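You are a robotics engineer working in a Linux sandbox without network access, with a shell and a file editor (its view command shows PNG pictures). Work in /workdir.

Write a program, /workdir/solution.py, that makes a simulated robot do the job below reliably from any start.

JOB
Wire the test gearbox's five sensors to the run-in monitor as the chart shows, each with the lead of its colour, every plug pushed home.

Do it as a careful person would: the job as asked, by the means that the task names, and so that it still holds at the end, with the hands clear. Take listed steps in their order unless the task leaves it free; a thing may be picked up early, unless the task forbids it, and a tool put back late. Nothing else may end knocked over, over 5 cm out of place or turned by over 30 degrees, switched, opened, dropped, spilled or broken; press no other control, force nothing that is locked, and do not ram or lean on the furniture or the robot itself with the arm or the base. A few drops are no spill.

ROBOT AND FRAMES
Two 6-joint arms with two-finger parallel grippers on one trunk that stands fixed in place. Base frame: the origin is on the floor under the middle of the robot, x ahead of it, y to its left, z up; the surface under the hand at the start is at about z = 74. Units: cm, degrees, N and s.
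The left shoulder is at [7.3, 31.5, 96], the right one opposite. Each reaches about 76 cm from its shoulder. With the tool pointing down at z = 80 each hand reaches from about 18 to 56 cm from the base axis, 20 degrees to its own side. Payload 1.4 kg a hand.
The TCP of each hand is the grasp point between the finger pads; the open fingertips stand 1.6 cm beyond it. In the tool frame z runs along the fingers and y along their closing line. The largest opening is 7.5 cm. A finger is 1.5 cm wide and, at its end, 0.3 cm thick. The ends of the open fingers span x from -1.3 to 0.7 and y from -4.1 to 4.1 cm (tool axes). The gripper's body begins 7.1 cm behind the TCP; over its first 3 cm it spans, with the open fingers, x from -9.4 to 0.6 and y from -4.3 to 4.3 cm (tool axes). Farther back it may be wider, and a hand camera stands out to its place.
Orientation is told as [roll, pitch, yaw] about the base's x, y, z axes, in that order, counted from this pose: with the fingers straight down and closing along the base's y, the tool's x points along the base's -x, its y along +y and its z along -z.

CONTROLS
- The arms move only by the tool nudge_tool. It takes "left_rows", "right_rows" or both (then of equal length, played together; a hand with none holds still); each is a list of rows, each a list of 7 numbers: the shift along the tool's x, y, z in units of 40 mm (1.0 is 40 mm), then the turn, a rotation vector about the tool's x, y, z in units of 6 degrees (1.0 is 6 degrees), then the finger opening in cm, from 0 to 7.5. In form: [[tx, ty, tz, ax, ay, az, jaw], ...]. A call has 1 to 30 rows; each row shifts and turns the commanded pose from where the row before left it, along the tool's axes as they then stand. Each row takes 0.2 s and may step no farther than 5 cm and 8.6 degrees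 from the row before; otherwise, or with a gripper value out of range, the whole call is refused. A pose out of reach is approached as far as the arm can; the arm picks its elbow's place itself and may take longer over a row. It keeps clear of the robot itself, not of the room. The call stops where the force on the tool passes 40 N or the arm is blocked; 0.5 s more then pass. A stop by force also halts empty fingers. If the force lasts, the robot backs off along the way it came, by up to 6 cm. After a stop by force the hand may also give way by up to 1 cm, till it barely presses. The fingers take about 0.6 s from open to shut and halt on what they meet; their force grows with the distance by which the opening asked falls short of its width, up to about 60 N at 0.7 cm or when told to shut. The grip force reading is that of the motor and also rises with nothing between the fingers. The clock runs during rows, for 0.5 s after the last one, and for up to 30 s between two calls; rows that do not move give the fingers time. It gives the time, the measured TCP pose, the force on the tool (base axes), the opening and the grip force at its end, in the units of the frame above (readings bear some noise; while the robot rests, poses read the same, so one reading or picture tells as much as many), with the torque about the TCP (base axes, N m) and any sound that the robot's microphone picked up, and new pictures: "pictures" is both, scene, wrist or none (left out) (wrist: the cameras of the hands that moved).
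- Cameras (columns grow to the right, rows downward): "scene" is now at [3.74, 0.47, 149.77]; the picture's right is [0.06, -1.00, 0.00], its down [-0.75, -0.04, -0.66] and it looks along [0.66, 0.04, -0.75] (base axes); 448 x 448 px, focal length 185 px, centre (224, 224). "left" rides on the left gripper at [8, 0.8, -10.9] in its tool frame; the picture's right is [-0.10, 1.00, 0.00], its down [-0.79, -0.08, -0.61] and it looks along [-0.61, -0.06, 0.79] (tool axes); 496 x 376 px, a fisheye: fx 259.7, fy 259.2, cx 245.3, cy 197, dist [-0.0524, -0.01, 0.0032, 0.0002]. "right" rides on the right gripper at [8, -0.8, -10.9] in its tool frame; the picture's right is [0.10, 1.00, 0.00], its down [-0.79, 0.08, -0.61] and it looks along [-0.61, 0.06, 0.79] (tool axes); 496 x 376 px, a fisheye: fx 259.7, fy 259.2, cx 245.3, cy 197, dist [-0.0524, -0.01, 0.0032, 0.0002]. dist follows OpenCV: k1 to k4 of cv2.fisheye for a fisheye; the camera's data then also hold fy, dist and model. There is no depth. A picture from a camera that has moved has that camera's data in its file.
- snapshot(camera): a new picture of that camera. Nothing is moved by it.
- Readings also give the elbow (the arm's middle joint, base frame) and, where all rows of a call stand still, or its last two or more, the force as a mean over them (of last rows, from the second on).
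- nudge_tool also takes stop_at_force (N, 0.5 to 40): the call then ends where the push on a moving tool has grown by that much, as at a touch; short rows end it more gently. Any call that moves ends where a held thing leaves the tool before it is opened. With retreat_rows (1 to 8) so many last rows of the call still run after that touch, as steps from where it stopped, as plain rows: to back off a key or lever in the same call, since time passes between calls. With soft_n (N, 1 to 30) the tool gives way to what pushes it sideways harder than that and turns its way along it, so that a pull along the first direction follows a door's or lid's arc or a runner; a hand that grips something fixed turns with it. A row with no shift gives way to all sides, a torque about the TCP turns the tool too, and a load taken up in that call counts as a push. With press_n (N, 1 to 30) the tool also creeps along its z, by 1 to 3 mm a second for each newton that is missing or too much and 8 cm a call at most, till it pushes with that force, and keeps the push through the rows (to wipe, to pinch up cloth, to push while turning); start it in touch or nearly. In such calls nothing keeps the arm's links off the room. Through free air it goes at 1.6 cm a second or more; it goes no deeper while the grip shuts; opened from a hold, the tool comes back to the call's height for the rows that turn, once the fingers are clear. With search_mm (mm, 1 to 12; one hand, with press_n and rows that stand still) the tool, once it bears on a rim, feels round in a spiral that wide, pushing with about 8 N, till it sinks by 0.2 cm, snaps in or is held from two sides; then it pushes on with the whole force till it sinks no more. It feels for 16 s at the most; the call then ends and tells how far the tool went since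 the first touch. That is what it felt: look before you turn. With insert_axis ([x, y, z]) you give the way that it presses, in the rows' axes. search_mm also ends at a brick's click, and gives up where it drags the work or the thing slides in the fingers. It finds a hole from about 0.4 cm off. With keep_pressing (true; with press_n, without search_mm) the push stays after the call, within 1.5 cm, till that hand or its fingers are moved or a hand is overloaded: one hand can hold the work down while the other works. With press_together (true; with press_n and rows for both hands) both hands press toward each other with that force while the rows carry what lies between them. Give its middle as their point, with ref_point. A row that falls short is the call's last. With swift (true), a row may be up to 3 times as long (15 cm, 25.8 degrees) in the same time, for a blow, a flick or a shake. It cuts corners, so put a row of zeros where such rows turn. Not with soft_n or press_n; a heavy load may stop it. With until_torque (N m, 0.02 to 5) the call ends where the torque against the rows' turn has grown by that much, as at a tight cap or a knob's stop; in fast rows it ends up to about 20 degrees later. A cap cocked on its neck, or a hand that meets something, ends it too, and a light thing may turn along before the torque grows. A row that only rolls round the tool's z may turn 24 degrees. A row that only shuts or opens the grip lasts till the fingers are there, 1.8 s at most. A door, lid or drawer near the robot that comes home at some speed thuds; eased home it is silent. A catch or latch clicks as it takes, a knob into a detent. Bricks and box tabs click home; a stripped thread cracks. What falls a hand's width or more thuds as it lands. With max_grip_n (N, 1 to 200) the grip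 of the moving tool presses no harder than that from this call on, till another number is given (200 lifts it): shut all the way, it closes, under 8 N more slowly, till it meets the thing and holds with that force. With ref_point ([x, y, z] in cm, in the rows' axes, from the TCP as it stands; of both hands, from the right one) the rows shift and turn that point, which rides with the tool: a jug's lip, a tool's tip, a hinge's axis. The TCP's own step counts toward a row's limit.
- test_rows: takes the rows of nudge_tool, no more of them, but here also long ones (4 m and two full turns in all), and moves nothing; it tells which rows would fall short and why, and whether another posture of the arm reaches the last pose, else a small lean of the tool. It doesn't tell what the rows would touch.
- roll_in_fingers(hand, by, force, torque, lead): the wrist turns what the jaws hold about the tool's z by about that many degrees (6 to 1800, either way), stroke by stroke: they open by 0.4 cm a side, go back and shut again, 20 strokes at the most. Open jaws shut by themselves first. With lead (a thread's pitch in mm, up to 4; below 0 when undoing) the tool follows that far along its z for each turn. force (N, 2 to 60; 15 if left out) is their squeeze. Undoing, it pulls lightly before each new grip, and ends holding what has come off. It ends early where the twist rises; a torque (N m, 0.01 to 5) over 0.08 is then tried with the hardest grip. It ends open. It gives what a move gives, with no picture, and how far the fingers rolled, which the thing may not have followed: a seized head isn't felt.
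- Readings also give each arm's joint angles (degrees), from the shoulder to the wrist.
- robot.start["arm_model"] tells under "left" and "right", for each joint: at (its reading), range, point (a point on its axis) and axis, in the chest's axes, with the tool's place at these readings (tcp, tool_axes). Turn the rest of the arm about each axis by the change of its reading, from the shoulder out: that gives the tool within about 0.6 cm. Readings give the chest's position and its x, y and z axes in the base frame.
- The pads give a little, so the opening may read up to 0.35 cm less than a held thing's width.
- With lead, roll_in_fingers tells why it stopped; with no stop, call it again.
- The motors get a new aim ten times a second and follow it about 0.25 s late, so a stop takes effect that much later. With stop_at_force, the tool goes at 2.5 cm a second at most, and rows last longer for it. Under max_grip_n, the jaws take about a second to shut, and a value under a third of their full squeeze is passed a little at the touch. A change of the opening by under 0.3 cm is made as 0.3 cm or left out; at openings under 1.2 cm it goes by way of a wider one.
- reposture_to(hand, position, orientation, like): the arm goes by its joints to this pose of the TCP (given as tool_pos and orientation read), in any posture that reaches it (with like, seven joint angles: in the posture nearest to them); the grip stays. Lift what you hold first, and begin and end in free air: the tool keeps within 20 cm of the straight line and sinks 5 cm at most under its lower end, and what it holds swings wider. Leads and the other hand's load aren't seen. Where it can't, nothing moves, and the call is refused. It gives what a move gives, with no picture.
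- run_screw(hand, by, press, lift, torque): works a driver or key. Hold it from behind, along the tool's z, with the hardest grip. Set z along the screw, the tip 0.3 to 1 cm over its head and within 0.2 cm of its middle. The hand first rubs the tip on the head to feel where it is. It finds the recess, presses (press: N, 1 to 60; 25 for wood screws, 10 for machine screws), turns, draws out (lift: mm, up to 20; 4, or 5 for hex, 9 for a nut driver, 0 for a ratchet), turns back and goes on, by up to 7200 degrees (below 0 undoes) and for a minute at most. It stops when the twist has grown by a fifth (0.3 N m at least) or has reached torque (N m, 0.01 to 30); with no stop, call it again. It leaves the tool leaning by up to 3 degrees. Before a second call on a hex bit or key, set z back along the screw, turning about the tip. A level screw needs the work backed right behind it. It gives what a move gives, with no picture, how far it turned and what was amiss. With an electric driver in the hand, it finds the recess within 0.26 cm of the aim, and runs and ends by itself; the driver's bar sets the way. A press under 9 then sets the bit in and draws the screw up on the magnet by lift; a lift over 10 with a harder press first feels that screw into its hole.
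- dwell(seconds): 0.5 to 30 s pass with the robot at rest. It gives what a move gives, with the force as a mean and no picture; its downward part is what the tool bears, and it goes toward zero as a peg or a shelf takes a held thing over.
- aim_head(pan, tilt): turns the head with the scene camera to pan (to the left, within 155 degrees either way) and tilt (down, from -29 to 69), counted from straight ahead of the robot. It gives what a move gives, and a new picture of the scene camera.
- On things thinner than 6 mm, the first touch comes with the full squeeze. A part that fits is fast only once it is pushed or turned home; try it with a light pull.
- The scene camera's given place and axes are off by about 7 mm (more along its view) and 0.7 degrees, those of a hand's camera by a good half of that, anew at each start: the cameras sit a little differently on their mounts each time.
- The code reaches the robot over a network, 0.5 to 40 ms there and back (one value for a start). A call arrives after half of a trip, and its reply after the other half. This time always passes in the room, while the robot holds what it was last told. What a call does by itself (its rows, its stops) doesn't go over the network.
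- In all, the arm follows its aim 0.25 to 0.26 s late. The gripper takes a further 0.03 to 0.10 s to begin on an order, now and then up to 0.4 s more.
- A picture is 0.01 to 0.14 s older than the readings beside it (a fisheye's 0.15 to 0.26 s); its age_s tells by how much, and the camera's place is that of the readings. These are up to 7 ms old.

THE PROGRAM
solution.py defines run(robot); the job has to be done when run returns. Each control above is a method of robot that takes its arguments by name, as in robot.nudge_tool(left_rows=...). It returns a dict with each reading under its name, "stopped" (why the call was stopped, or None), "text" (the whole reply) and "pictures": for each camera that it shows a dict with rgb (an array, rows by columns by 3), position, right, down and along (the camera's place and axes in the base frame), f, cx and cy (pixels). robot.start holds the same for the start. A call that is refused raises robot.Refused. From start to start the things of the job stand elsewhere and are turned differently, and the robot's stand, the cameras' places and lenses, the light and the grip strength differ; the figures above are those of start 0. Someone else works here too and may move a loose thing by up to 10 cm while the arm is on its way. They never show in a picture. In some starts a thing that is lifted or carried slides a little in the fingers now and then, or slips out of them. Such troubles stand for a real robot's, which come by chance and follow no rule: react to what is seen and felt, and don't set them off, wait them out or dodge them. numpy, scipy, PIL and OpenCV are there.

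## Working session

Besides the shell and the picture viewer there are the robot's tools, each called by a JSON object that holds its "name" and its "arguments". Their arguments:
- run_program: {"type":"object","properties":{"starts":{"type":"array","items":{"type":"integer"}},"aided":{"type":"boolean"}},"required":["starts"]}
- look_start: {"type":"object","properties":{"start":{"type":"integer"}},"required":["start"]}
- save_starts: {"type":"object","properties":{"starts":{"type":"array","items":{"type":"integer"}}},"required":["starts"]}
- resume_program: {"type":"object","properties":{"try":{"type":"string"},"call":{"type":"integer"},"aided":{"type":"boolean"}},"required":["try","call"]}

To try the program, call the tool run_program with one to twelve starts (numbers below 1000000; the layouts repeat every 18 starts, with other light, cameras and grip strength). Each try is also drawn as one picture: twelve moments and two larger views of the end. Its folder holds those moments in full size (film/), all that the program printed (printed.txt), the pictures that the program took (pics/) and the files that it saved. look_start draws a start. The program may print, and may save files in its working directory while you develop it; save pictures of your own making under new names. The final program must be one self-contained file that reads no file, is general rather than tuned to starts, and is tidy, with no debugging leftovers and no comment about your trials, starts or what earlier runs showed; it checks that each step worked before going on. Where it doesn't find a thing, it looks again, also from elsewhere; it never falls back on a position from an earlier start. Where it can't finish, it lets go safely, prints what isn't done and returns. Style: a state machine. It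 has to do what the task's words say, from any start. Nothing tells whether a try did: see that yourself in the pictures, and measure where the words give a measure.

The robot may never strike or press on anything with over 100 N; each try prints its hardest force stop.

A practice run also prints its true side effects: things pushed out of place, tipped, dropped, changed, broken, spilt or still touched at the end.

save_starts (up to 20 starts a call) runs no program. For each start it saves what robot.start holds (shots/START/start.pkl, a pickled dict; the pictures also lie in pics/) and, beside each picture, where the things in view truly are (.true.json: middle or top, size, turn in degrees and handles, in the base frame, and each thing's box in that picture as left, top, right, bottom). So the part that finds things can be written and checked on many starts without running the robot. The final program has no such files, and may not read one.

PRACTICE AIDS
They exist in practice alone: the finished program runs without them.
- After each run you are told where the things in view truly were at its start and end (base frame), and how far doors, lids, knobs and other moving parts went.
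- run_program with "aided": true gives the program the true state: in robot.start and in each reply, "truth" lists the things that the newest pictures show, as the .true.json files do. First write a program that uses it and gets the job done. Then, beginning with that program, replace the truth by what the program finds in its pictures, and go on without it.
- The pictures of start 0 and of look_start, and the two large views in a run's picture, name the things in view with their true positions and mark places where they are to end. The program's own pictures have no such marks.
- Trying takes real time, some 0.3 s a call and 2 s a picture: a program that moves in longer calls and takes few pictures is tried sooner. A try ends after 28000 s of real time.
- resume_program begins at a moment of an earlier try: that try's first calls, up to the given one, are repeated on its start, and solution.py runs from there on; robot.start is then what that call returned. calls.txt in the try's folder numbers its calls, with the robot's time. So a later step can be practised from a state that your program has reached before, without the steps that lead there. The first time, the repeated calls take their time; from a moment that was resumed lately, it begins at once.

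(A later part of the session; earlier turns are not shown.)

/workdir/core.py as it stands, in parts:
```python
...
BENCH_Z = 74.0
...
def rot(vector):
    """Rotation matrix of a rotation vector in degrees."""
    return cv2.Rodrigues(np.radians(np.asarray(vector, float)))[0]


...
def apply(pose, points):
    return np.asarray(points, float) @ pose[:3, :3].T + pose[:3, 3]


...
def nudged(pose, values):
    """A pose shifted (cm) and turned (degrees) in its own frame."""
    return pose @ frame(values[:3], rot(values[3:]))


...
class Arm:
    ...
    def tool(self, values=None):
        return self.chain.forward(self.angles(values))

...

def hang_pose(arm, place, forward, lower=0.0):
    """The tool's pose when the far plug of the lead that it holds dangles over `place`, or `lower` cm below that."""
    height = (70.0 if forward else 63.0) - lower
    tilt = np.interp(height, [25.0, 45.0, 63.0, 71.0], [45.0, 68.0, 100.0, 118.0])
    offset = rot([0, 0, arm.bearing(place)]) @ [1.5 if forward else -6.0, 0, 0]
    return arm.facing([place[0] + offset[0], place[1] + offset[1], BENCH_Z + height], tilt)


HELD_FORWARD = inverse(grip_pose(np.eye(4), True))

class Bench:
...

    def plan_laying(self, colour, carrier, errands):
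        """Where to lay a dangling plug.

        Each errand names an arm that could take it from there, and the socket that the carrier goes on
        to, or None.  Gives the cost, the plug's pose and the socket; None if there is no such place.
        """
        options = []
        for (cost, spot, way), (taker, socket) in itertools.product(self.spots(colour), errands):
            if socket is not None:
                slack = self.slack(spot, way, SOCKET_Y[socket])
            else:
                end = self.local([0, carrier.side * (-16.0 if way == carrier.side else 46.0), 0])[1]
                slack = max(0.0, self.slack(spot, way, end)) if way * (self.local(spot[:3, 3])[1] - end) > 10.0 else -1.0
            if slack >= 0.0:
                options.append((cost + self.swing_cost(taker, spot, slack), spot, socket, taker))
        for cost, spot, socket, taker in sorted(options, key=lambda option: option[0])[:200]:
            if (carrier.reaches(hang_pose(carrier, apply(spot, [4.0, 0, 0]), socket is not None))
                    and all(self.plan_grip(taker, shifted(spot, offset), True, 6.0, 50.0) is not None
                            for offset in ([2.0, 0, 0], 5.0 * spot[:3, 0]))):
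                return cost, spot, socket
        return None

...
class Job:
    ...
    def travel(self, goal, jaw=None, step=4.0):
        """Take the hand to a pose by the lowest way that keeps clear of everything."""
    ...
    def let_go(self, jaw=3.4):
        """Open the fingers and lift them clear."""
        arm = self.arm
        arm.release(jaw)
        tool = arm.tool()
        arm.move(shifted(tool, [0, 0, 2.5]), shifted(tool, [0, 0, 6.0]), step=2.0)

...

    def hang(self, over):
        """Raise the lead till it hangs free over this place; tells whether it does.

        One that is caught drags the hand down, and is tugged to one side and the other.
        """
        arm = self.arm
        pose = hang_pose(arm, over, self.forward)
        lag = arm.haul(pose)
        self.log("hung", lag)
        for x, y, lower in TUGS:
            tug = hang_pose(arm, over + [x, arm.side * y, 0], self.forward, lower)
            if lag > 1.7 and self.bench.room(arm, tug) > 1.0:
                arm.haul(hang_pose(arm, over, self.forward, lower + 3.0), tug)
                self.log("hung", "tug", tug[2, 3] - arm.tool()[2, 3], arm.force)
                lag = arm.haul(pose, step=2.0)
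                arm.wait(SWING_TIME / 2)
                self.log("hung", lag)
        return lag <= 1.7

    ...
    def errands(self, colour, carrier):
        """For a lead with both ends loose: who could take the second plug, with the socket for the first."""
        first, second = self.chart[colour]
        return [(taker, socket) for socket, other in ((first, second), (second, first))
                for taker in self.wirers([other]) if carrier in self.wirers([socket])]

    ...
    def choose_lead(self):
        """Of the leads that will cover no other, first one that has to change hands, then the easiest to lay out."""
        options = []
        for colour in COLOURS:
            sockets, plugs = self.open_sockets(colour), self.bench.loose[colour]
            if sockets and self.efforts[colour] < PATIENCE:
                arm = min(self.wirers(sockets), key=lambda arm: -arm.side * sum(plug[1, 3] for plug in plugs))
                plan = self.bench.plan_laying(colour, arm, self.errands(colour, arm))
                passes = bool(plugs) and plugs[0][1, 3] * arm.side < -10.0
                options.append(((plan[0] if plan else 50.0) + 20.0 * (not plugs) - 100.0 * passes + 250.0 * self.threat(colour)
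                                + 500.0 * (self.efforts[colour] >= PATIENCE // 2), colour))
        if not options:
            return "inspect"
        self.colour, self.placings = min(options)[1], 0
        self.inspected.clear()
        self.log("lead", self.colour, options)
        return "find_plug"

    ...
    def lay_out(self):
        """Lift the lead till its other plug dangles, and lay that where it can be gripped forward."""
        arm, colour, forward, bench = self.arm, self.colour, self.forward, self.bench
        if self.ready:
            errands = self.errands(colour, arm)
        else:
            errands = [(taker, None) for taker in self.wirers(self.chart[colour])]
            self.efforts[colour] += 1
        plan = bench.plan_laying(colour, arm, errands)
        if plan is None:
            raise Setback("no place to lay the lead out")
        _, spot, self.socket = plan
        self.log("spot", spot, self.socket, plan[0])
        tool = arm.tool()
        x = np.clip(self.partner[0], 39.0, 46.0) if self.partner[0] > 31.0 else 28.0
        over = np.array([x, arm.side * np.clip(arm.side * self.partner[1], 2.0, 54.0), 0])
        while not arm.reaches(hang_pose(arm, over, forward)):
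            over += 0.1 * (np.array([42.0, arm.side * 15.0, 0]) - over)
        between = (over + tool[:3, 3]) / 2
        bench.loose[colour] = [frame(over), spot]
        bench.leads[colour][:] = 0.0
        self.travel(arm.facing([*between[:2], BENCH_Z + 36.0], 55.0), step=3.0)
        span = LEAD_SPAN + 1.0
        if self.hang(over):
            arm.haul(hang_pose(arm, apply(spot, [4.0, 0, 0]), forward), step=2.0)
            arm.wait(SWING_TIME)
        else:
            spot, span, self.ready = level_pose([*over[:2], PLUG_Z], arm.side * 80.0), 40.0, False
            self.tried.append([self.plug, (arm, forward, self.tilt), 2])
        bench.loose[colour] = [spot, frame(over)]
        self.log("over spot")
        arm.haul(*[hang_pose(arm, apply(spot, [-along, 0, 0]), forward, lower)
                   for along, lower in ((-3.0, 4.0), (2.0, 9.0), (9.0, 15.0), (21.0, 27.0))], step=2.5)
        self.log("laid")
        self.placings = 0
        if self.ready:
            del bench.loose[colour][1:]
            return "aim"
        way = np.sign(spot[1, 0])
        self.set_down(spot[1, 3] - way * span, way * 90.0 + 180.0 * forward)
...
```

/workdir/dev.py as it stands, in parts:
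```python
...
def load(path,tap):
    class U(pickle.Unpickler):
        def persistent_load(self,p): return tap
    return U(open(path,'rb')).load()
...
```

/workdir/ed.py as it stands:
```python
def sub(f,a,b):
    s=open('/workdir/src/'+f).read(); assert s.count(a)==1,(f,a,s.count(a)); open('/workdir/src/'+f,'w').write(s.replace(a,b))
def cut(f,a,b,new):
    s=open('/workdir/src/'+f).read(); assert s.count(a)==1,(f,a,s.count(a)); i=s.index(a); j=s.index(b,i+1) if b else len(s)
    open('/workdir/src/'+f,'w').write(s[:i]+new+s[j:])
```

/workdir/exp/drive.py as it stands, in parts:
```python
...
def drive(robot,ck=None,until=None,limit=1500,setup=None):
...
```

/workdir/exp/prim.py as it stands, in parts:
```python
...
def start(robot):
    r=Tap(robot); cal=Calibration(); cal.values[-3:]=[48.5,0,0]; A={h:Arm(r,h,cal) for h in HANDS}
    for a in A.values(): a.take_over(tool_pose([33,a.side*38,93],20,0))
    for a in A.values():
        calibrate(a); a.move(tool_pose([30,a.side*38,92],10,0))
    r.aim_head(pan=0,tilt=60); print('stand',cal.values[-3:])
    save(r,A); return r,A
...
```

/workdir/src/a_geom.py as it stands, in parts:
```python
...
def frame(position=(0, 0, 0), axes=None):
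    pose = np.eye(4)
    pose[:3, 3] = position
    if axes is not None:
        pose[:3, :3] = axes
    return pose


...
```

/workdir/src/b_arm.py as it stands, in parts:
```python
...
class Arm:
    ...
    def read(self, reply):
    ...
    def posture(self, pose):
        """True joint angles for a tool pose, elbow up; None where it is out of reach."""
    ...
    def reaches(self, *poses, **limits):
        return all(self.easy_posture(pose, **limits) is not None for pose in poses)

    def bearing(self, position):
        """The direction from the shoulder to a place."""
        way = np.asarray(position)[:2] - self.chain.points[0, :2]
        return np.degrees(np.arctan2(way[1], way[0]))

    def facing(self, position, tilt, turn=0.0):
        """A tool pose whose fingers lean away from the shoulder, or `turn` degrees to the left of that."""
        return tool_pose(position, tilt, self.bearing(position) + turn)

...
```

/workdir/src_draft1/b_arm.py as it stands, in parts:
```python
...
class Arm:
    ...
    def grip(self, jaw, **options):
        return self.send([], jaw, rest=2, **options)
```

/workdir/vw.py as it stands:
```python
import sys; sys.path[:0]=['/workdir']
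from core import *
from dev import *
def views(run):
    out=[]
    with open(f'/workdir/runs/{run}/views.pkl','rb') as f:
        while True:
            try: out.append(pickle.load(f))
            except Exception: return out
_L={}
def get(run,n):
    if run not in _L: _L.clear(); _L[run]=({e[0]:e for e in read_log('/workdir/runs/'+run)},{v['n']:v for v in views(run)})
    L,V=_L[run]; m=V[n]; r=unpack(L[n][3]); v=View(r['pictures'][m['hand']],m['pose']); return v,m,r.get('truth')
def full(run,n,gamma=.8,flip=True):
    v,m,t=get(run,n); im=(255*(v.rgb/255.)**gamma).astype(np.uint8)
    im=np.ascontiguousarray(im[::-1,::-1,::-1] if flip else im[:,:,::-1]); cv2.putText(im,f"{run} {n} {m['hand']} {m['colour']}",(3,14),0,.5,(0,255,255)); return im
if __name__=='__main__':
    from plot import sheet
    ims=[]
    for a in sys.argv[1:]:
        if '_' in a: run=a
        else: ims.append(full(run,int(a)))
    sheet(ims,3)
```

```bash
cd /workdir && cat > /tmp/a.py <<'E'
import sys; sys.path[:0]=['/workdir']
from vw import *
job=load('runs/043_start29/ck/'+sorted(os.listdir('runs/043_start29/ck'))[5],None)
for arm in job.arms:
    print(arm.chain.low,arm.chain.high)
    for place in ([42,arm.side*3,0],[42,arm.side*30,0],[42,arm.side*54,0],[56,arm.side*52,0],[40,-arm.side*15,0]):
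      for h in (63,66,68):
        row=[]
        for roll in (0,110,-110):
          ok=[t for t in range(40,131,5) if arm.reaches(arm.facing(np.array(place)+[0,0,74+h]-rot([0,0,arm.bearing(place)])@[4,0,0],t)@frame(axes=rot([0,0,roll])))]
          row.append((ok[0],ok[-1]) if ok else None)
        print(place,h,row)
    print(arm.posture(arm.facing([38,arm.side*30,137],100)@frame(axes=rot([0,0,100]))))
E
python /tmp/a.py
```

```text
[-148.  -88.    2.  -88.    2. -118.] [173. 118. 175.  88. 178. 118.]
[42, 3.0, 0] 63 [(85, 130), (70, 130), (70, 120)]
[42, 3.0, 0] 66 [(90, 130), (75, 130), (75, 120)]
[42, 3.0, 0] 68 [(95, 130), (80, 130), (80, 120)]
[42, 30.0, 0] 63 [(80, 130), (65, 130), (65, 105)]
[42, 30.0, 0] 66 [(85, 130), (70, 130), (70, 105)]
[42, 30.0, 0] 68 [(90, 130), (75, 130), (75, 105)]
[42, 54.0, 0] 63 [(80, 130), (70, 130), (70, 115)]
[42, 54.0, 0] 66 [(90, 130), (75, 130), (75, 115)]
[42, 54.0, 0] 68 [(95, 130), (80, 130), (80, 115)]
[56, 52.0, 0] 63 [(95, 130), (80, 130), (80, 130)]
[56, 52.0, 0] 66 [(100, 130), (85, 130), (85, 130)]
[56, 52.0, 0] 68 [(105, 130), (90, 130), (90, 130)]
[40, -15.0, 0] 63 [(95, 130), (80, 130), (80, 130)]
[40, -15.0, 0] 66 [(100, 130), (90, 130), (90, 130)]
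[40, -15.0, 0] 68 [(105, 130), (95, 130), (95, 130)]
[  15.4   -32.28  103.11    8.81  105.15 -102.74]
[-148.  -88.    2.  -88.    2. -118.] [173. 118. 175.  88. 178. 118.]
[42, -3.0, 0] 63 [(85, 130), None, None]
[42, -3.0, 0] 66 [(90, 130), None, None]
[42, -3.0, 0] 68 [(95, 130), None, None]
[42, -30.0, 0] 63 [(80, 130), None, None]
[42, -30.0, 0] 66 [(85, 130), None, None]
[42, -30.0, 0] 68 [(90, 130), None, None]
[42, -54.0, 0] 63 [(80, 130), None, None]
[42, -54.0, 0] 66 [(90, 130), None, None]
[42, -54.0, 0] 68 [(95, 130), None, None]
[56, -52.0, 0] 63 [(95, 130), None, None]
[56, -52.0, 0] 66 [(100, 130), None, None]
[56, -52.0, 0] 68 [(105, 130), None, None]
[40, 15.0, 0] 63 [(95, 130), None, None]
[40, 15.0, 0] 66 [(100, 130), None, None]
[40, 15.0, 0] 68 [(105, 130), None, None]
[-15.41 -32.27 103.11   8.8   74.85 102.74]
```

```bash
cd /workdir && cat > /tmp/p.py <<'E'
from ed import *
cut('e_bench.py','def hang_pose(','HELD_FORWARD =','''def hang_pose(arm, place, flank, lower=0.0):
    """The tool's pose when the far plug of the lead that it holds dangles over `place`, or `lower` cm below that.

    `flank` is 0 for a forward grip.  From a reverse grip the lead would rise, bend over and keep the kink,
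    so the hand is rolled till the lead leaves it to the right (1) or to the left (-1).
    """
    height = (66.0 if flank else 70.0) - lower
    tilt = np.interp(height, [25.0, 45.0, 63.0, 71.0], [45.0, 60.0, 84.0, 100.0] if flank else [45.0, 68.0, 100.0, 118.0])
    offset = rot([0, 0, arm.bearing(place)]) @ [-4.5 if flank else 1.5, 4.0 * flank, 0]
    pose = arm.facing([place[0] + offset[0], place[1] + offset[1], BENCH_Z + height], tilt)
    return nudged(pose, [0, 0, 0, 0, 0, flank * np.interp(height, [15.0, 42.0], [0.0, 100.0])])


''')
sub('e_bench.py','def plan_laying(self, colour, carrier, errands):','def plan_laying(self, colour, carrier, forward, errands):')
sub('e_bench.py','''carrier.reaches(hang_pose(carrier, apply(spot, [4.0, 0, 0]), socket is not None))''','''carrier.reaches(hang_pose(carrier, apply(spot, [4.0, 0, 0]), 0.0 if forward else np.sign(spot[1, 0])))''')
sub('g_job.py','self.bench.plan_laying(colour, arm, self.errands(colour, arm))','self.bench.plan_laying(colour, arm, True, self.errands(colour, arm))')
sub('g_job.py','plan = bench.plan_laying(colour, arm, errands)','plan = bench.plan_laying(colour, arm, forward, errands)')
sub('g_job.py','def hang(self, over):','def hang(self, over, flank):')
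sub('g_job.py','pose = hang_pose(arm, over, self.forward)','pose = hang_pose(arm, over, flank)')
sub('g_job.py','[x, arm.side * y, 0], self.forward, lower)','[x, arm.side * y, 0], flank, lower)')
sub('g_job.py','hang_pose(arm, over, self.forward, lower + 3.0)','hang_pose(arm, over, flank, lower + 3.0)')
sub('g_job.py','''        tool = arm.tool()
        x = np.clip(self.partner''','''        tool, flank = arm.tool(), 0.0 if forward else np.sign(spot[1, 0])
        x = np.clip(self.partner''')
sub('g_job.py','arm.reaches(hang_pose(arm, over, forward))','arm.reaches(hang_pose(arm, over, flank))')
sub('g_job.py','''self.travel(arm.facing([*between[:2], BENCH_Z + 36.0], 55.0), step=3.0)''','''self.travel(nudged(arm.facing([*between[:2], BENCH_Z + 36.0], 55.0), [0, 0, 0, 0, 0, 60.0 * flank]), step=3.0)''')
sub('g_job.py','if self.hang(over):','if self.hang(over, flank):')
sub('g_job.py','apply(spot, [4.0, 0, 0]), forward), step=2.0)','apply(spot, [4.0, 0, 0]), flank), step=2.0)')
sub('g_job.py','apply(spot, [-along, 0, 0]), forward, lower)','apply(spot, [-along, 0, 0]), flank, lower)')
E
PYTHONPATH=. python /tmp/p.py && ./build.sh && cat > solution.py <<'E'
import sys,os; sys.path[:0]=['/workdir','/workdir/exp']
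from drive import drive
import core
def run(robot):
    n=int(robot.start['left_tool_pos'][0]*100)%2
    if n: core.SWING_TIME=0.5
    print('swing',core.SWING_TIME)
    drive(robot,limit=235)
E
```

```text
(no output)
```

{"name": "run_program", "arguments": {"starts": [21,22,25,26,29,31,24,28,18,19,20,23], "aided": true}}

```text
start 21: the program ran to its end; ended at 467 s after 235 calls; force stops 0; side effects: none; picture: runs/044_start21/film.png
truly, at the start (base frame, cm): yellow lead middle [49.0, -31.2, 80.9]; yellow plug middle [35.9, -34.3, 74.7], turned -66.0 degrees; yellow plug middle [37.8, -38.7, 74.7], turned -66.0 degrees; red lead middle [53.1, 35.0, 74.4]; red plug middle [38.1, 44.3, 74.7], turned -115.0 degrees; red plug middle [35.4, 40.1, 74.7], turned -111.0 degrees; blue lead middle [56.3, -44.3, 74.3]; blue plug middle [38.6, -47.8, 74.7], turned -71.0 degrees; blue plug middle [40.1, -52.4, 74.7], turned -71.0 degrees; green lead middle [64.4, 36.9, 74.4]; green plug middle [46.4, 36.9, 74.8], turned -88.0 degrees; green plug middle [47.0, 32.2, 74.7], turned -86.0 degrees; white lead middle [64.8, 44.0, 74.4]; white plug middle [49.7, 52.5, 74.7], turned -110.0 degrees; white plug middle [46.6, 48.4, 74.7], turned -110.0 degrees
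truly, at the end (base frame, cm): yellow lead middle [34.2, 1.6, 75.9]; yellow plug middle [48.0, -18.4, 79.0], turned 91.0 degrees; yellow plug middle [48.0, 22.8, 79.0], turned -38.0 degrees; red lead middle [53.1, 35.4, 74.4]; red plug middle [37.4, 43.3, 74.7], turned -107.0 degrees; red plug middle [35.4, 40.1, 74.7], turned -111.0 degrees; blue lead middle [56.1, -44.1, 74.3]; blue plug middle [38.6, -47.8, 74.7], turned -70.0 degrees; blue plug middle [40.1, -52.5, 74.7], turned -65.0 degrees; green lead middle [53.4, 45.4, 74.4]; green plug middle [44.8, 30.9, 74.7], turned 142.0 degrees; green plug middle [50.0, 27.7, 75.3], turned 154.0 degrees; white lead middle [37.7, -20.2, 75.5]; white plug middle [48.0, 1.0, 79.0], turned -90.0 degrees; white plug middle [48.8, -47.2, 75.3], turned -165.0 degrees
swing 0.5
171 white, lay_out: the plug slipped out
235 END take_plug 3 {'yellow': 2, 'red': 0, 'blue': 0, 'green': 0, 'white': 3, None: 0} 235 calls 652 s 30 cpu

start 22: the program ran to its end; ended at 477 s after 241 calls; force stops 0; side effects: rig blue lead a is still touched; picture: runs/044_start22/film.png
truly, at the start (base frame, cm): yellow lead middle [57.2, -25.5, 74.3]; yellow plug middle [39.0, -27.1, 74.7], turned -61.0 degrees; yellow plug middle [41.4, -31.3, 74.7], turned -61.0 degrees; red lead middle [62.3, 51.5, 74.3]; red plug middle [44.6, 54.8, 74.7], turned -93.0 degrees; red plug middle [44.3, 50.0, 74.7], turned -93.0 degrees; blue lead middle [56.7, -42.1, 74.3]; blue plug middle [38.7, -42.7, 74.7], turned -80.0 degrees; blue plug middle [39.5, -47.4, 74.7], turned -80.0 degrees; green lead middle [57.4, 42.3, 74.3]; green plug middle [39.9, 44.5, 74.7], turned -97.0 degrees; green plug middle [39.3, 39.8, 74.7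], turned -97.0 degrees; white lead middle [53.9, 60.7, 74.3]; white plug middle [36.1, 63.6, 74.7], turned -92.0 degrees; white plug middle [35.9, 58.8, 74.7], turned -92.0 degrees
truly, at the end (base frame, cm): yellow lead middle [35.6, 11.4, 76.9]; yellow plug middle [48.0, -8.4, 79.0], turned -95.0 degrees; yellow plug middle [48.0, 32.8, 79.0], turned -90.0 degrees; red lead middle [62.3, 51.5, 74.3]; red plug middle [44.6, 54.8, 74.7], turned -93.0 degrees; red plug middle [44.3, 50.0, 74.7], turned -93.0 degrees; blue lead middle [31.5, 5.6, 75.1]; blue plug middle [43.6, -14.3, 77.7], turned 146.0 degrees; blue plug middle [48.0, 22.2, 79.0], turned 89.0 degrees; green lead middle [57.4, 42.3, 74.3]; green plug middle [39.9, 44.5, 74.7], turned -97.0 degrees; green plug middle [39.3, 39.8, 74.7], turned -97.0 degrees; white lead middle [53.9, 60.7, 74.3]; white plug middle [36.1, 63.6, 74.7], turned -92.0 degrees; white plug middle [35.9, 58.8, 74.7], turned -92.0 degrees
swing 0.5
241 END enter 3 {'yellow': 2, 'red': 0, 'blue': 1, 'green': 0, 'white': 0, None: 0} 241 calls 679 s 26 cpu

start 25: the program ran to its end; ended at 552 s after 241 calls; force stops 0; side effects: rig white lead a is still touched; picture: runs/044_start25/film.png
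truly, at the start (base frame, cm): yellow lead middle [59.7, -31.7, 74.4]; yellow plug middle [41.5, -31.0, 74.7], turned -73.0 degrees; yellow plug middle [42.9, -35.6, 74.7], turned -73.0 degrees; red lead middle [54.2, 52.8, 74.3]; red plug middle [36.3, 50.2, 74.7], turned -74.0 degrees; red plug middle [37.6, 45.6, 74.7], turned -74.0 degrees; blue lead middle [54.6, -36.6, 74.3]; blue plug middle [39.0, -45.7, 74.7], turned -52.0 degrees; blue plug middle [42.0, -49.5, 74.7], turned -52.0 degrees; green lead middle [53.1, 35.9, 74.8]; green plug middle [35.8, 38.3, 74.7], turned -97.0 degrees; green plug middle [35.2, 33.5, 74.7], turned -97.0 degrees; white lead middle [65.5, 41.5, 74.3]; white plug middle [48.4, 47.3, 74.8], turned -101.0 degrees; white plug middle [47.4, 42.6, 74.7], turned -101.0 degrees
truly, at the end (base frame, cm): yellow lead middle [38.2, 5.7, 76.2]; yellow plug middle [48.0, -13.4, 79.0], turned -129.0 degrees; red lead middle [54.2, 52.8, 74.3]; red plug middle [36.3, 50.2, 74.7], turned -74.0 degrees; red plug middle [37.6, 45.6, 74.7], turned -74.0 degrees; blue lead middle [33.1, -0.5, 76.1]; blue plug middle [48.0, -18.6, 79.0], turned 94.0 degrees; green lead middle [53.1, 35.8, 74.7]; green plug middle [35.8, 38.3, 74.7], turned -97.0 degrees; green plug middle [35.2, 33.5, 74.7], turned -97.0 degrees; white lead middle [46.7, 18.8, 74.8]; white plug middle [56.0, 48.4, 74.8], turned -173.0 degrees; white plug middle [36.7, -8.7, 75.1], turned 123.0 degrees; ear defenders middle [84.0, 52.0, 78.1], turned -80.0 degrees
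swing 14.0
241 END lay_out 4 {'yellow': 1, 'red': 0, 'blue': 0, 'green': 0, 'white': 1, None: 0} 241 calls 792 s 27 cpu

start 26: the program ran to its end; ended at 567 s after 239 calls; force stops 0; side effects: rig white lead a is still touched; picture: runs/044_start26/film.png
truly, at the start (base frame, cm): yellow lead middle [50.4, -30.2, 74.3]; yellow plug middle [33.1, -26.7, 74.7], turned -64.0 degrees; yellow plug middle [35.3, -31.0, 74.7], turned -64.0 degrees; red lead middle [66.3, 48.5, 74.4]; red plug middle [48.6, 50.6, 74.7], turned -88.0 degrees; red plug middle [48.8, 45.8, 74.7], turned -88.0 degrees; blue lead middle [51.0, -46.9, 74.3]; blue plug middle [35.3, -38.0, 74.7], turned -112.0 degrees; blue plug middle [33.5, -42.5, 74.7], turned -112.0 degrees; green lead middle [57.4, 40.6, 74.3]; green plug middle [39.5, 39.1, 74.7], turned -78.0 degrees; green plug middle [40.5, 34.4, 74.7], turned -78.0 degrees; white lead middle [53.7, 53.8, 74.3]; white plug middle [38.0, 55.0, 74.7], turned -114.0 degrees; white plug middle [36.0, 50.6, 74.7], turned -114.0 degrees
truly, at the end (base frame, cm): yellow lead middle [35.4, 7.3, 77.3]; yellow plug middle [48.0, -13.4, 79.0], turned -91.0 degrees; yellow plug middle [48.0, 27.8, 79.0], turned 90.0 degrees; red lead middle [66.3, 48.5, 74.4]; red plug middle [48.8, 45.8, 74.7], turned -88.0 degrees; blue lead middle [51.0, -46.9, 74.3]; blue plug middle [35.3, -38.0, 74.7], turned -112.0 degrees; blue plug middle [33.5, -42.5, 74.7], turned -112.0 degrees; green lead middle [57.7, 40.7, 74.3]; green plug middle [40.5, 34.4, 74.7], turned -77.0 degrees; white lead middle [34.8, 26.1, 77.0]; white plug middle [48.0, 6.0, 79.0], turned -90.0 degrees
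swing 14.0
239 END check_seat 2 {'yellow': 3, 'red': 0, 'blue': 0, 'green': 0, 'white': 1, None: 0} 239 calls 838 s 25 cpu

start 29: the program ran to its end; ended at 472 s after 236 calls; force stops 1, the hardest at 40 N; side effects: rig green lead b is still touched; picture: runs/044_start29/film.png
truly, at the start (base frame, cm): yellow lead middle [56.5, -35.5, 74.3]; yellow plug middle [38.5, -33.7, 74.7], turned -88.0 degrees; yellow plug middle [38.7, -38.5, 74.7], turned -88.0 degrees; red lead middle [50.9, 46.9, 74.3]; red plug middle [33.7, 51.1, 74.7], turned -96.0 degrees; red plug middle [32.6, 46.3, 74.7], turned -95.0 degrees; blue lead middle [56.7, -52.9, 74.3]; blue plug middle [40.6, -44.8, 74.7], turned -109.0 degrees; blue plug middle [39.1, -49.3, 74.7], turned -109.0 degrees; green lead middle [51.2, 36.2, 74.3]; green plug middle [33.6, 36.0, 74.7], turned -90.0 degrees; green plug middle [33.6, 31.2, 74.7], turned -90.0 degrees; white lead middle [65.1, 50.1, 74.3]; white plug middle [48.3, 57.7, 74.7], turned -109.0 degrees; white plug middle [48.2, 54.4, 74.7], turned -109.0 degrees
truly, at the end (base frame, cm): yellow lead middle [56.5, -35.5, 74.3]; yellow plug middle [38.5, -33.7, 74.7], turned -88.0 degrees; yellow plug middle [38.7, -38.5, 74.7], turned -88.0 degrees; red lead middle [50.9, 46.9, 74.3]; red plug middle [33.7, 51.1, 74.7], turned -96.0 degrees; red plug middle [32.6, 46.3, 74.7], turned -95.0 degrees; blue lead middle [56.7, -52.9, 74.3]; blue plug middle [40.6, -44.8, 74.7], turned -109.0 degrees; blue plug middle [39.1, -49.3, 74.7], turned -109.0 degrees; green lead middle [40.2, 19.7, 76.5]; green plug middle [46.1, 49.6, 74.8], turned 167.0 degrees; white lead middle [32.2, -9.4, 75.6]; white plug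 middle [48.0, -23.8, 79.0], turned 90.0 degrees; ear defenders middle [84.0, 52.0, 78.1], turned -80.0 degrees
swing 0.5
67 white, lay_out: the plug slipped out
118 white, push: stopped in row 24 (left hand): the force on the tool passed its limit at 40 N (the readings are f
236 END aim 3 {'yellow': 0, 'red': 0, 'blue': 0, 'green': 1, 'white': 3, None: 0} 236 calls 618 s 23 cpu

start 31: the program ran to its end; ended at 556 s after 239 calls; force stops 1, the hardest at 40 N; side effects: none; picture: runs/044_start31/film.png
truly, at the start (base frame, cm): yellow lead middle [54.0, -37.7, 74.3]; yellow plug middle [36.3, -34.0, 74.7], turned -94.0 degrees; yellow plug middle [36.0, -38.8, 74.7], turned -94.0 degrees; red lead middle [62.9, 47.8, 74.3]; red plug middle [45.3, 51.7, 74.7], turned -95.0 degrees; red plug middle [44.9, 46.9, 74.7], turned -95.0 degrees; blue lead middle [55.8, -47.5, 74.3]; blue plug middle [37.7, -47.5, 74.7], turned -82.0 degrees; blue plug middle [38.4, -52.3, 74.7], turned -82.0 degrees; green lead middle [61.9, 37.4, 74.3]; green plug middle [44.4, 40.1, 74.7], turned -98.0 degrees; green plug middle [43.7, 35.3, 74.7], turned -98.0 degrees; white lead middle [52.3, 55.4, 74.3]; white plug middle [34.4, 58.2, 74.7], turned -91.0 degrees; white plug middle [34.3, 53.4, 74.7], turned -91.0 degrees
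truly, at the end (base frame, cm): yellow lead middle [34.2, 7.7, 76.8]; yellow plug middle [48.0, -13.4, 79.0], turned -111.0 degrees; red lead middle [62.9, 47.8, 74.3]; red plug middle [45.3, 51.7, 74.7], turned -95.0 degrees; blue lead middle [55.8, -47.5, 74.3]; blue plug middle [37.7, -47.5, 74.7], turned -82.0 degrees; blue plug middle [38.4, -52.3, 74.7], turned -82.0 degrees; green lead middle [61.9, 37.4, 74.3]; green plug middle [44.4, 40.1, 74.7], turned -98.0 degrees; white lead middle [33.9, -8.8, 76.8]; white plug middle [48.0, 6.0, 79.0], turned -90.0 degrees; white plug middle [46.7, -23.8, 79.0], turned 89.0 degrees
swing 14.0
234 white, push: stopped in row 23 (left hand): the force on the tool passed its limit at 40 N (the readings are f
239 END push_again 4 {'yellow': 2, 'red': 0, 'blue': 0, 'green': 0, 'white': 1, None: 0} 239 calls 780 s 25 cpu

start 24: the program ran to its end; ended at 504 s after 240 calls; force stops 0; side effects: none; picture: runs/044_start24/film.png
truly, at the start (base frame, cm): yellow lead middle [49.3, -33.5, 74.3]; yellow plug middle [35.8, -21.6, 74.7], turned -124.0 degrees; yellow plug middle [33.1, -25.6, 74.7], turned -124.0 degrees; red lead middle [63.5, 52.0, 74.4]; red plug middle [46.2, 48.9, 74.7], turned -66.0 degrees; red plug middle [46.6, 45.5, 74.7], turned -76.0 degrees; blue lead middle [62.5, -33.7, 74.3]; blue plug middle [47.8, -42.9, 74.7], turned -59.0 degrees; blue plug middle [50.3, -47.0, 74.7], turned -59.0 degrees; green lead middle [55.3, 35.6, 74.3]; green plug middle [40.3, 35.5, 74.7], turned -116.0 degrees; green plug middle [38.2, 31.2, 74.7], turned -116.0 degrees; white lead middle [52.4, 49.5, 74.3]; white plug middle [34.4, 51.4, 74.7], turned -87.0 degrees; white plug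 middle [34.6, 46.6, 74.7], turned -88.0 degrees
truly, at the end (base frame, cm): yellow lead middle [35.4, 7.4, 76.0]; yellow plug middle [48.0, -13.4, 79.0], turned -90.0 degrees; yellow plug middle [48.0, 27.8, 79.0], turned 90.0 degrees; red lead middle [61.4, 51.4, 74.3]; red plug middle [41.6, 50.6, 74.7], turned -78.0 degrees; red plug middle [46.6, 45.3, 74.7], turned -89.0 degrees; blue lead middle [62.4, -33.6, 74.3]; blue plug middle [47.8, -42.9, 74.7], turned -56.0 degrees; blue plug middle [50.3, -47.0, 74.7], turned -59.0 degrees; green lead middle [34.9, 0.6, 76.1]; green plug middle [48.0, -3.0, 79.0], turned -90.0 degrees; green plug middle [48.0, 11.6, 79.0], turned 90.0 degrees; white lead middle [37.8, 23.7, 76.1]; white plug middle [40.4, 53.8, 74.7], turned 2.0 degrees; white plug middle [36.5, -4.9, 76.0], turned 129.0 degrees
swing 0.5
240 END find_plug 4 {'yellow': 1, 'red': 0, 'blue': 0, 'green': 1, 'white': 1, None: 0} 240 calls 704 s 26 cpu

start 28: the program ran to its end; ended at 488 s after 241 calls; force stops 0; side effects: none; picture: runs/044_start28/film.png
truly, at the start (base frame, cm): yellow lead middle [58.0, -28.0, 74.7]; yellow plug middle [42.4, -22.8, 74.7], turned -77.0 degrees; yellow plug middle [43.5, -27.5, 74.7], turned -77.0 degrees; red lead middle [63.1, 52.7, 74.4]; red plug middle [45.3, 55.9, 74.7], turned -98.0 degrees; red plug middle [45.3, 51.0, 74.7], turned -91.0 degrees; blue lead middle [57.9, -33.3, 74.5]; blue plug middle [41.3, -40.3, 74.7], turned -59.0 degrees; blue plug middle [43.7, -44.4, 74.7], turned -60.0 degrees; green lead middle [56.0, 42.2, 74.3]; green plug middle [41.2, 38.5, 74.7], turned -96.0 degrees; green plug middle [41.7, 33.1, 74.7], turned -92.0 degrees; white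 lead middle [54.3, 55.9, 74.3]; white plug middle [36.6, 59.8, 74.7], turned -94.0 degrees; white plug middle [36.4, 54.9, 74.7], turned -94.0 degrees
truly, at the end (base frame, cm): yellow lead middle [36.9, 5.0, 76.9]; yellow plug middle [35.1, 17.3, 75.6], turned 173.0 degrees; yellow plug middle [33.1, -17.5, 75.3], turned 124.0 degrees; red lead middle [63.1, 52.7, 74.4]; red plug middle [45.3, 55.9, 74.7], turned -98.0 degrees; red plug middle [45.3, 51.0, 74.7], turned -91.0 degrees; blue lead middle [33.5, 4.2, 75.7]; blue plug middle [48.0, 22.2, 79.0], turned -89.0 degrees; blue plug middle [48.0, -13.6, 79.0], turned -39.0 degrees; green lead middle [36.7, 14.0, 76.9]; green plug middle [48.0, 2.0, 79.0], turned -90.0 degrees; green plug middle [48.0, 16.6, 79.0], turned -90.0 degrees; white lead middle [54.3, 55.9, 74.3]; white plug middle [36.6, 59.8, 74.7], turned -94.0 degrees; white plug middle [36.4, 54.9, 74.7], turned -94.0 degrees
swing 0.5
241 END find_plug 4 {'yellow': 1, 'red': 0, 'blue': 1, 'green': 1, 'white': 0, None: 0} 241 calls 683 s 27 cpu

start 18: the program ran to its end; ended at 478 s after 239 calls; force stops 1, the hardest at 40 N; side effects: rig blue lead b is still touched; picture: runs/044_start18/film.png
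truly, at the start (base frame, cm): yellow lead middle [55.6, -32.2, 74.3]; yellow plug middle [37.6, -28.8, 74.7], turned -81.0 degrees; yellow plug middle [38.4, -33.5, 74.7], turned -81.0 degrees; red lead middle [65.4, 47.9, 74.3]; red plug middle [47.8, 51.6, 74.7], turned -94.0 degrees; red plug middle [47.4, 46.8, 74.7], turned -94.0 degrees; blue lead middle [52.2, -49.5, 74.3]; blue plug middle [35.9, -41.8, 74.7], turned -108.0 degrees; blue plug middle [34.4, -46.4, 74.7], turned -108.0 degrees; green lead middle [52.2, 36.1, 74.3]; green plug middle [35.5, 40.1, 74.7], turned -109.0 degrees; green plug middle [33.9, 35.6, 74.7], turned -109.0 degrees; white lead middle [54.3, 56.7, 74.3]; white plug middle [36.5, 59.9, 74.7], turned -92.0 degrees; white plug middle [36.3, 55.1, 74.7], turned -92.0 degrees
truly, at the end (base frame, cm): yellow lead middle [38.0, 7.4, 77.0]; yellow plug middle [48.0, -13.4, 79.0], turned -91.0 degrees; red lead middle [65.4, 47.9, 74.3]; red plug middle [47.8, 51.6, 74.7], turned -94.0 degrees; red plug middle [47.4, 46.8, 74.7], turned -94.0 degrees; blue lead middle [52.2, -49.5, 74.3]; blue plug middle [35.9, -41.8, 74.7], turned -108.0 degrees; blue plug middle [34.5, -46.4, 74.8], turned -106.0 degrees; green lead middle [52.2, 36.1, 74.3]; green plug middle [35.5, 40.1, 74.7], turned -109.0 degrees; green plug middle [33.9, 35.6, 74.7], turned -109.0 degrees; white lead middle [34.5, -9.1, 76.9]; white plug middle [48.0, 6.0, 79.0], turned -90.0 degrees; white plug middle [47.9, -23.8, 79.0], turned 90.0 degrees
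swing 0.5
221 white, push: stopped in row 15 (left hand): the force on the tool passed its limit at 40 N (the readings are f
239 END lay_out 4 {'yellow': 1, 'red': 0, 'blue': 0, 'green': 0, 'white': 1, None: 0} 239 calls 635 s 28 cpu

start 19: the program ran to its end; ended at 469 s after 237 calls; force stops 0; side effects: rig green lead a is still touched; picture: runs/044_start19/film.png
truly, at the start (base frame, cm): yellow lead middle [53.6, -40.5, 74.4]; yellow plug middle [38.2, -31.1, 74.7], turned -113.0 degrees; yellow plug middle [36.2, -35.6, 74.7], turned -110.0 degrees; red lead middle [59.6, 42.7, 74.4]; red plug middle [42.9, 50.0, 74.7], turned -108.0 degrees; red plug middle [42.0, 45.3, 74.7], turned -106.0 degrees; blue lead middle [65.0, -46.9, 74.3]; blue plug middle [47.2, -47.5, 74.7], turned -89.0 degrees; blue plug middle [47.6, -51.4, 74.7], turned -81.0 degrees; green lead middle [57.9, 34.9, 75.2]; green plug middle [42.4, 33.5, 74.7], turned -102.0 degrees; green plug middle [41.4, 28.8, 74.7], turned -103.0 degrees; white lead middle [51.8, 47.1, 74.3]; white plug middle [35.2, 54.1, 74.7], turned -105.0 degrees; white plug middle [33.9, 49.5, 74.7], turned -105.0 degrees
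truly, at the end (base frame, cm): yellow lead middle [53.3, -33.4, 74.3]; yellow plug middle [35.1, -34.4, 74.7], turned -79.0 degrees; yellow plug middle [36.3, -36.1, 74.7], turned -96.0 degrees; red lead middle [59.6, 42.7, 74.4]; red plug middle [42.9, 50.0, 74.7], turned -108.0 degrees; red plug middle [42.0, 45.3, 74.7], turned -106.0 degrees; blue lead middle [35.7, 0.3, 77.8]; blue plug middle [48.0, -18.6, 79.0], turned -90.0 degrees; blue plug middle [48.0, 17.2, 79.0], turned -85.0 degrees; green lead middle [29.6, 4.2, 73.9]; green plug middle [42.8, 11.8, 78.3], turned -166.0 degrees; green plug middle [48.0, -3.0, 79.0], turned 105.0 degrees; white lead middle [51.8, 47.1, 74.3]
swing 0.5
237 END enter 3 {'yellow': 0, 'red': 0, 'blue': 2, 'green': 1, 'white': 0, None: 0} 237 calls 657 s 22 cpu

start 20: the program ran to its end; ended at 480 s after 241 calls; force stops 0; side effects: rig red lead b is still touched; picture: runs/044_start20/film.png
truly, at the start (base frame, cm): yellow lead middle [47.7, -24.0, 80.4]; yellow plug middle [34.7, -20.5, 74.7], turned -89.0 degrees; yellow plug middle [34.8, -25.3, 74.7], turned -89.0 degrees; red lead middle [67.6, 47.7, 74.3]; red plug middle [51.0, 52.1, 74.8], turned -101.0 degrees; red plug middle [50.1, 47.4, 74.7], turned -101.0 degrees; blue lead middle [58.4, -34.7, 74.3]; blue plug middle [41.6, -41.3, 74.7], turned -61.0 degrees; blue plug middle [44.0, -45.5, 74.7], turned -61.0 degrees; green lead middle [53.7, 35.9, 74.3]; green plug middle [43.6, 30.8, 74.7], turned -113.0 degrees; green plug middle [41.7, 26.4, 74.7], turned -113.0 degrees; white lead middle [53.2, 54.2, 74.3]; white plug middle [38.3, 57.3, 74.7], turned -125.0 degrees; white plug middle [35.6, 53.4, 74.7], turned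 -125.0 degrees
truly, at the end (base frame, cm): yellow lead middle [35.1, 7.0, 76.1]; yellow plug middle [48.0, 27.8, 79.0], turned -53.0 degrees; yellow plug middle [48.0, -13.4, 79.0], turned 65.0 degrees; red lead middle [67.6, 47.7, 74.3]; red plug middle [51.0, 52.1, 74.8], turned -101.0 degrees; red plug middle [50.1, 47.5, 74.8], turned -101.0 degrees; blue lead middle [58.4, -34.7, 74.3]; blue plug middle [41.6, -41.3, 74.7], turned -61.0 degrees; blue plug middle [44.0, -45.5, 74.7], turned -61.0 degrees; green lead middle [40.6, 10.7, 78.0]; green plug middle [48.0, -3.0, 79.0], turned -90.0 degrees; green plug middle [48.0, 11.6, 79.0], turned -90.0 degrees; white lead middle [53.2, 54.2, 74.3]; white plug middle [38.3, 57.3, 74.7], turned -125.0 degrees; white plug middle [35.6, 53.4, 74.7], turned -125.0 degrees; ear defenders middle [84.0, 52.0, 78.1], turned -80.0 degrees
swing 0.5
241 END lay_out 4 {'yellow': 1, 'red': 0, 'blue': 0, 'green': 1, 'white': 0, None: 0} 241 calls 647 s 25 cpu

start 23: the program ran to its end; ended at 453 s after 237 calls; force stops 0; side effects: none; picture: runs/044_start23/film.png
truly, at the start (base frame, cm): yellow lead middle [49.9, -25.3, 81.1]; yellow plug middle [36.6, -24.0, 74.7], turned -84.0 degrees; yellow plug middle [37.2, -28.7, 74.7], turned -84.0 degrees; red lead middle [58.9, 47.5, 74.3]; red plug middle [40.9, 48.4, 74.7], turned -86.0 degrees; red plug middle [41.3, 43.6, 74.7], turned -86.0 degrees; blue lead middle [61.3, -41.9, 74.3]; blue plug middle [43.3, -43.3, 74.7], turned -78.0 degrees; blue plug middle [44.4, -48.0, 74.7], turned -78.0 degrees; green lead middle [48.7, 33.3, 74.3]; green plug middle [38.1, 29.1, 74.7], turned -120.0 degrees; green plug middle [35.7, 24.9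, 74.7], turned -120.0 degrees; white lead middle [57.9, 56.2, 74.3]; white plug middle [40.0, 58.8, 74.7], turned -91.0 degrees; white plug middle [40.0, 54.0, 74.7], turned -91.0 degrees
truly, at the end (base frame, cm): yellow lead middle [49.9, -25.4, 81.1]; yellow plug middle [36.6, -24.0, 74.7], turned -83.0 degrees; yellow plug middle [37.4, -27.0, 74.7], turned -95.0 degrees; red lead middle [59.0, 47.5, 74.3]; red plug middle [40.9, 48.4, 74.7], turned -86.0 degrees; red plug middle [41.4, 43.6, 74.7], turned -85.0 degrees; blue lead middle [61.3, -41.9, 74.3]; blue plug middle [43.3, -43.3, 74.7], turned -78.0 degrees; blue plug middle [44.4, -48.0, 74.7], turned -78.0 degrees; green lead middle [39.0, 2.4, 75.9]; green plug middle [48.0, 11.6, 79.0], turned -90.0 degrees; green plug middle [48.0, -3.0, 79.0], turned 90.0 degrees; white lead middle [57.9, 56.2, 74.3]; white plug middle [40.0, 58.8, 74.7], turned -91.0 degrees; white plug middle [40.0, 54.0, 74.7], turned -91.0 degrees
swing 0.5
237 END take_plug 2 {'yellow': 0, 'red': 0, 'blue': 0, 'green': 6, 'white': 0, None: 0} 237 calls 569 s 24 cpu
```

```bash
cd /workdir; python ev14.py 044; python ev12.py 044 | grep -v '^{'; python - <<'E'
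import pickle
for r in pickle.load(open('/tmp/kink044.pkl','rb')):
    if len(r['hist'])>1: print(r['run'][4:],r['n'],r['colour'],r['hist'],r['tilt'],r['z'],round(r['head'],0),r['spot'],open('/workdir/runs/'+r['run']+'/printed.txt').read().split()[1])
print([r['z'] for r in pickle.load(open('/tmp/kink044.pkl','rb')) if r['hist']=='R'])
E
```

```text
044
  R 25 tilt [ 2.   6.  28.2] head [-39 -37 -18 -14  -5   0   3   6   8   9  10  11  15  16  22  22  23  25  29  31  35  36  44]
  RF 16 tilt [ 5.5  9.5 29.5] head [-81 -49 -46 -44 -17 -12 -10  -4   0   2   2  13  13  16  72]
  RR 5 tilt [ 3.6  9.  15. ] head [-7  1 30 35 38]
  RRF 4 tilt [ 4.9  8.  13.2] head [-48 -19  -6   8]
{'name': 'yellow plug', 'centre': [43.2, -21.5, 81.6], 'size': [1.5, 1.5, 6.0], 'yaw': -135.0, 'tilt': 4, 'foot_top_z': [78.5, 84.6]}
rev   left front 9 over/laid/final mean [ 1.4  5.1 -0.4  0.9  0.6 -0.4] sd [3.4 3.2 2.7 1.9 3.2 2.5] yaw 19.0 17.0
rev   left beside 1 over/laid/final mean [5.5 4.4 3.5 2.4 2.9 1.4] sd [0. 0. 0. 0. 0. 0.] yaw 24.0 0.0
rev   right front 20 over/laid/final mean [ 0.5 -5.3  0.6 -1.   0.6  2. ] sd [2.6 3.8 1.9 2.6 2.7 3. ] yaw -11.0 31.0
rev   right beside 1 over/laid/final mean [ 5.3 -3.5 -5.  -7.7 -5.8 -4.8] sd [0. 0. 0. 0. 0. 0.] yaw -28.0 0.0
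ready left front 13 over/laid/final mean [ 1.2  4.  -2.3 -1.7 -2.1 -2.6] sd [1.7 2.7 2.2 1.6 3.2 1.8] yaw 6.0 52.0
ready left beside 1 over/laid/final mean [ 6.7  1.4 -1.9  1.5 -1.9  1.5] sd [0. 0. 0. 0. 0. 0.] yaw -4.0 0.0
ready right front 8 over/laid/final mean [ 0.4 -5.2 -2.5  2.2 -3.8  4. ] sd [1.1 3.1 2.1 2.8 2.1 4.2] yaw -2.0 40.0
ready right beside 1 over/laid/final mean [  6.2 -13.8  -2.6  -2.   -1.7  -1.1] sd [0. 0. 0. 0. 0. 0.] yaw -18.0 0.0
start18 93 yellow RF 8 81.4 -12.0 [37.8, -9.3, 74.75, -84.0] 0.5
start18 176 white RF 7 81.9 2.0 [39.2, 52.7, 74.75, 81.0] 0.5
start19 96 blue RR 2 81.3 1.0 [38.7, -12.4, 74.75, -80.0] 0.5
start19 116 blue RRF 15 82.3 -48.0 [37.6, 19.5, 74.75, 84.0] 0.5
start19 202 green RF 4 82.2 -4.0 [36.9, 39.7, 74.75, 84.0] 0.5
start20 92 green RF 41 86.2 13.0 [39.2, 43.5, 74.75, 76.0] 0.5
start20 182 yellow RF 9 81.9 -46.0 [33.7, 39.5, 74.75, 90.0] 0.5
start21 93 yellow RR 12 81.3 35.0 [39.5, -8.3, 74.75, -82.0] 0.5
start21 112 yellow RRF 7 81.5 8.0 [39.3, 19.7, 74.75, 82.0] 0.5
start21 214 white RF 6 82.5 16.0 [50.5, -46.1, 74.75, -57.0] 0.5
start22 92 yellow RR 9 80.9 30.0 [39.4, -8.8, 74.75, -80.0] 0.5
start22 113 yellow RRF 4 81.8 -6.0 [39.4, -8.8, 74.75, -80.0] 0.5
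start22 194 blue RF 21 82.4 -44.0 [39.7, -18.6, 74.75, -80.0] 0.5
start23 93 green RF 29 83.2 72.0 [38.9, 20.4, 74.75, 81.0] 0.5
start23 158 green RFF 22 83.3 40.0 [35.5, -41.6, 74.75, -90.0] 0.5
start24 90 green RF 30 82.6 -81.0 [37.8, 20.2, 74.75, 85.0] 0.5
start24 174 yellow RF 5 81.7 0.0 [36.9, 38.2, 74.75, 85.0] 0.5
start25 93 yellow RF 10 81.8 -17.0 [38.1, -9.0, 74.75, -82.0] 14.0
start26 95 yellow RR 17 81.5 38.0 [39.1, -11.2, 74.75, -82.0] 14.0
start26 119 yellow RRR 14 81.2 -18.0 [39.1, -5.2, 74.75, -82.0] 14.0
start26 140 yellow RRRF 11 81.7 -1.0 [39.1, -9.2, 74.75, -82.0] 14.0
start26 225 white RF 12 82.0 nan [39.2, 52.9, 74.75, 82.0] 14.0
start28 92 blue RF 11 82.0 -10.0 [38.5, -14.8, 74.75, -83.0] 0.5
start28 173 green RF 21 83.5 -49.0 [39.7, 45.1, 74.75, 81.0] 0.5
start29 207 green RF 6 81.3 13.0 [47.8, 48.1, 74.75, 59.0] 0.5
start31 92 yellow RR 6 80.9 -7.0 [38.8, -7.1, 74.75, -83.0] 14.0
start31 112 yellow RRF 9 81.7 -19.0 [36.5, 38.9, 74.75, 88.0] 14.0
start31 194 white RF 8 82.1 2.0 [39.1, 53.0, 74.75, 82.0] 14.0
[81.6, 81.5, 81.4, 82.0, 84.2, 80.6, 81.3, 81.4, 82.1, 82.1, 82.4, 81.4, 80.8, 81.2, 80.7, 81.1, 82.1, 81.5, 81.3, 85.8, 86.6, 81.3, 81.6, 81.3, 81.7]
```

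```bash
cd /workdir && cat > ev15.py <<'E'
import sys,glob,re
from collections import Counter
# sequence of actions per lead
for pre in sys.argv[1:]:
  C=Counter()
  for run in sorted(glob.glob('runs/%s_start*'%pre)):
    seq={}; col=None; last=''
    for l in open(run+'/dev.txt'):
        w=l.split()
        if w[1]=='lead': col=w[2]; seq.setdefault(col,'')
        if col is None: continue
        if w[1]=='hover': arm=w[-1][0]; top=w[-2].startswith('5')
        if w[1]=='gripped': seq[col]+=' '+arm+('T' if top else 'F' if w[3]=='True' else 'R'); last='g'
        if w[1]=='spot': seq[col]+=('h' if last=='g' else ' Uh'); last='h'
        if w[1]=='placing': seq[col]+='p' if w[2]!='None' else 'q'; last='p'
        if w[1]=='at' and last!='i': seq[col]+='i'; last='i'
        if w[1]=='!!' and w[2]!='END' and 'push:' not in l and len(w)>4 and w[2] not in('All','Not'): seq[col]+='!'
    for c,s in seq.items():
        if len(s.split())>4 or 'p' in s or '-v' in sys.argv: print(run[5:],c,s)
        C[len(s.split())]+=1
  print(sorted(C.items()))
E
python ev15.py 040 043 044
```

```text
040_start0 yellow  rRh!! lRh lFhi lRp lFi
040_start1 blue  rRh rFhi lF!p rFi!p rFi
040_start1 green  lRh lFhi! lRp lF! lRp lFi
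040_start10 white  lRh!!!!!!!!!!!! lT rT!! lFh!q lFhi lFi
040_start12 green  lRh lFhi lRp lT lFi
040_start15 blue  rRh rFhi! rFi!p rFi
040_start16 green  lRh lFhi lRp lRp Uhi lFi
040_start17 yellow  rRh lRh lFhi lRp lFi
040_start17 white  lRh lFhi lRp!!! Uhi lRp Uhi lFi
040_start2 green  lRh lFhi lRp lRp Uhi rRp rRp rFi
040_start2 red  lRh lRh lFhi lF!!!!hi Uhi lRp lFi
040_start2 white  lFhi lRp lFi
040_start5 green  lRh lFhi lRp lFi
040_start5 yellow  rRh lRh lRh lFhi lFi
040_start5 red  lRh lRh lRh lRh lRh lRh lFhi lFi
040_start6 yellow  lRh lFhi rFp!!! Uhi Uhi lFi
040_start6 blue  rRh rRh!q!!!! rRh rFhi rRp rRp Uhi lFi
[(2, 3), (3, 33), (4, 10), (5, 5), (6, 4), (7, 2), (8, 3)]
043_start18 red  lRh lRh lFhi lRp lRp Uhi rFi
043_start19 green  lRh lFhi lRp lFi
043_start19 red  lRh lFhi lRp lFi
043_start20 green  lRh lFhi lRp lRp Uhi rFi
043_start21 white  lRh rFhi rRp rRp! Uhi rRp rRp Uhi rRp rRp Uhi rRp rRp Uhi rRp!! rRp Uhi
043_start21 red  lRh lFhi lRp lFi
043_start21 green  lRh lFhi lRp lFi
043_start22 yellow  rRh lFhi lRp lFi
043_start22 blue  rRh rRh rFhi rRp rRp Uhi lRp rFi
043_start22 white  lRh lFhi lRp lFi
043_start23 green  lRh lFhi lRp!! Uhi rFi
043_start23 yellow  rRh lFhi lRp lRp Uhi lRp lRp Uhi lRp lRp Uhi lRp lRp Uhi lRp lRp Uhi lRp lRp Uhi lRp
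043_start24 green  lRh lFhi lRp lRp Uhi rRp rRp Uhi lFi
043_start24 yellow ! lRh lFhi lRp lRp Uhi lRp lRp Uhi lRp lRp Uhi lRp lRp Uhi lRp lRp Uhi lRp lRp Uhi
043_start25 white  lRh lFhi lFi! rRp rFi
043_start25 green  lRh lFhi lRp lFi
043_start26 white  lRh lFhi lF! lFi!p lRp lFi
043_start28 blue  rRh lRh lRh lRh rRh rRh rRh rRh rRh rRh rRh rRh!! lRh lRh lRh rFhi!q rRh
043_start28 yellow !! rRh lFhi lT lFi
043_start28 white  lRh lRh lFhi lRp lFi
043_start29 green  lRh lFhi! lRp lFi
043_start29 yellow  rRh lRh lFhi lRp lRp Uhi lRp lRp Uhi lRp lRp Uhi lRp lRp Uhi lRp lRp Uhi lRp lRp Uhi
043_start31 green  lRh lFhi lRp lFi
043_start31 blue  rRh rFhi rRp rRp Uhi lFi
[(2, 3), (3, 29), (4, 13), (5, 4), (6, 3), (7, 1), (8, 1), (9, 1), (17, 2), (21, 3)]
044_start23 green  lRh lFhi lRp lRp Uhi rRp rRp rFi
044_start26 yellow  rRh lRh lRh lFhi lFi
[(0, 1), (1, 4), (2, 3), (3, 14), (4, 5), (5, 1), (8, 1)]
```

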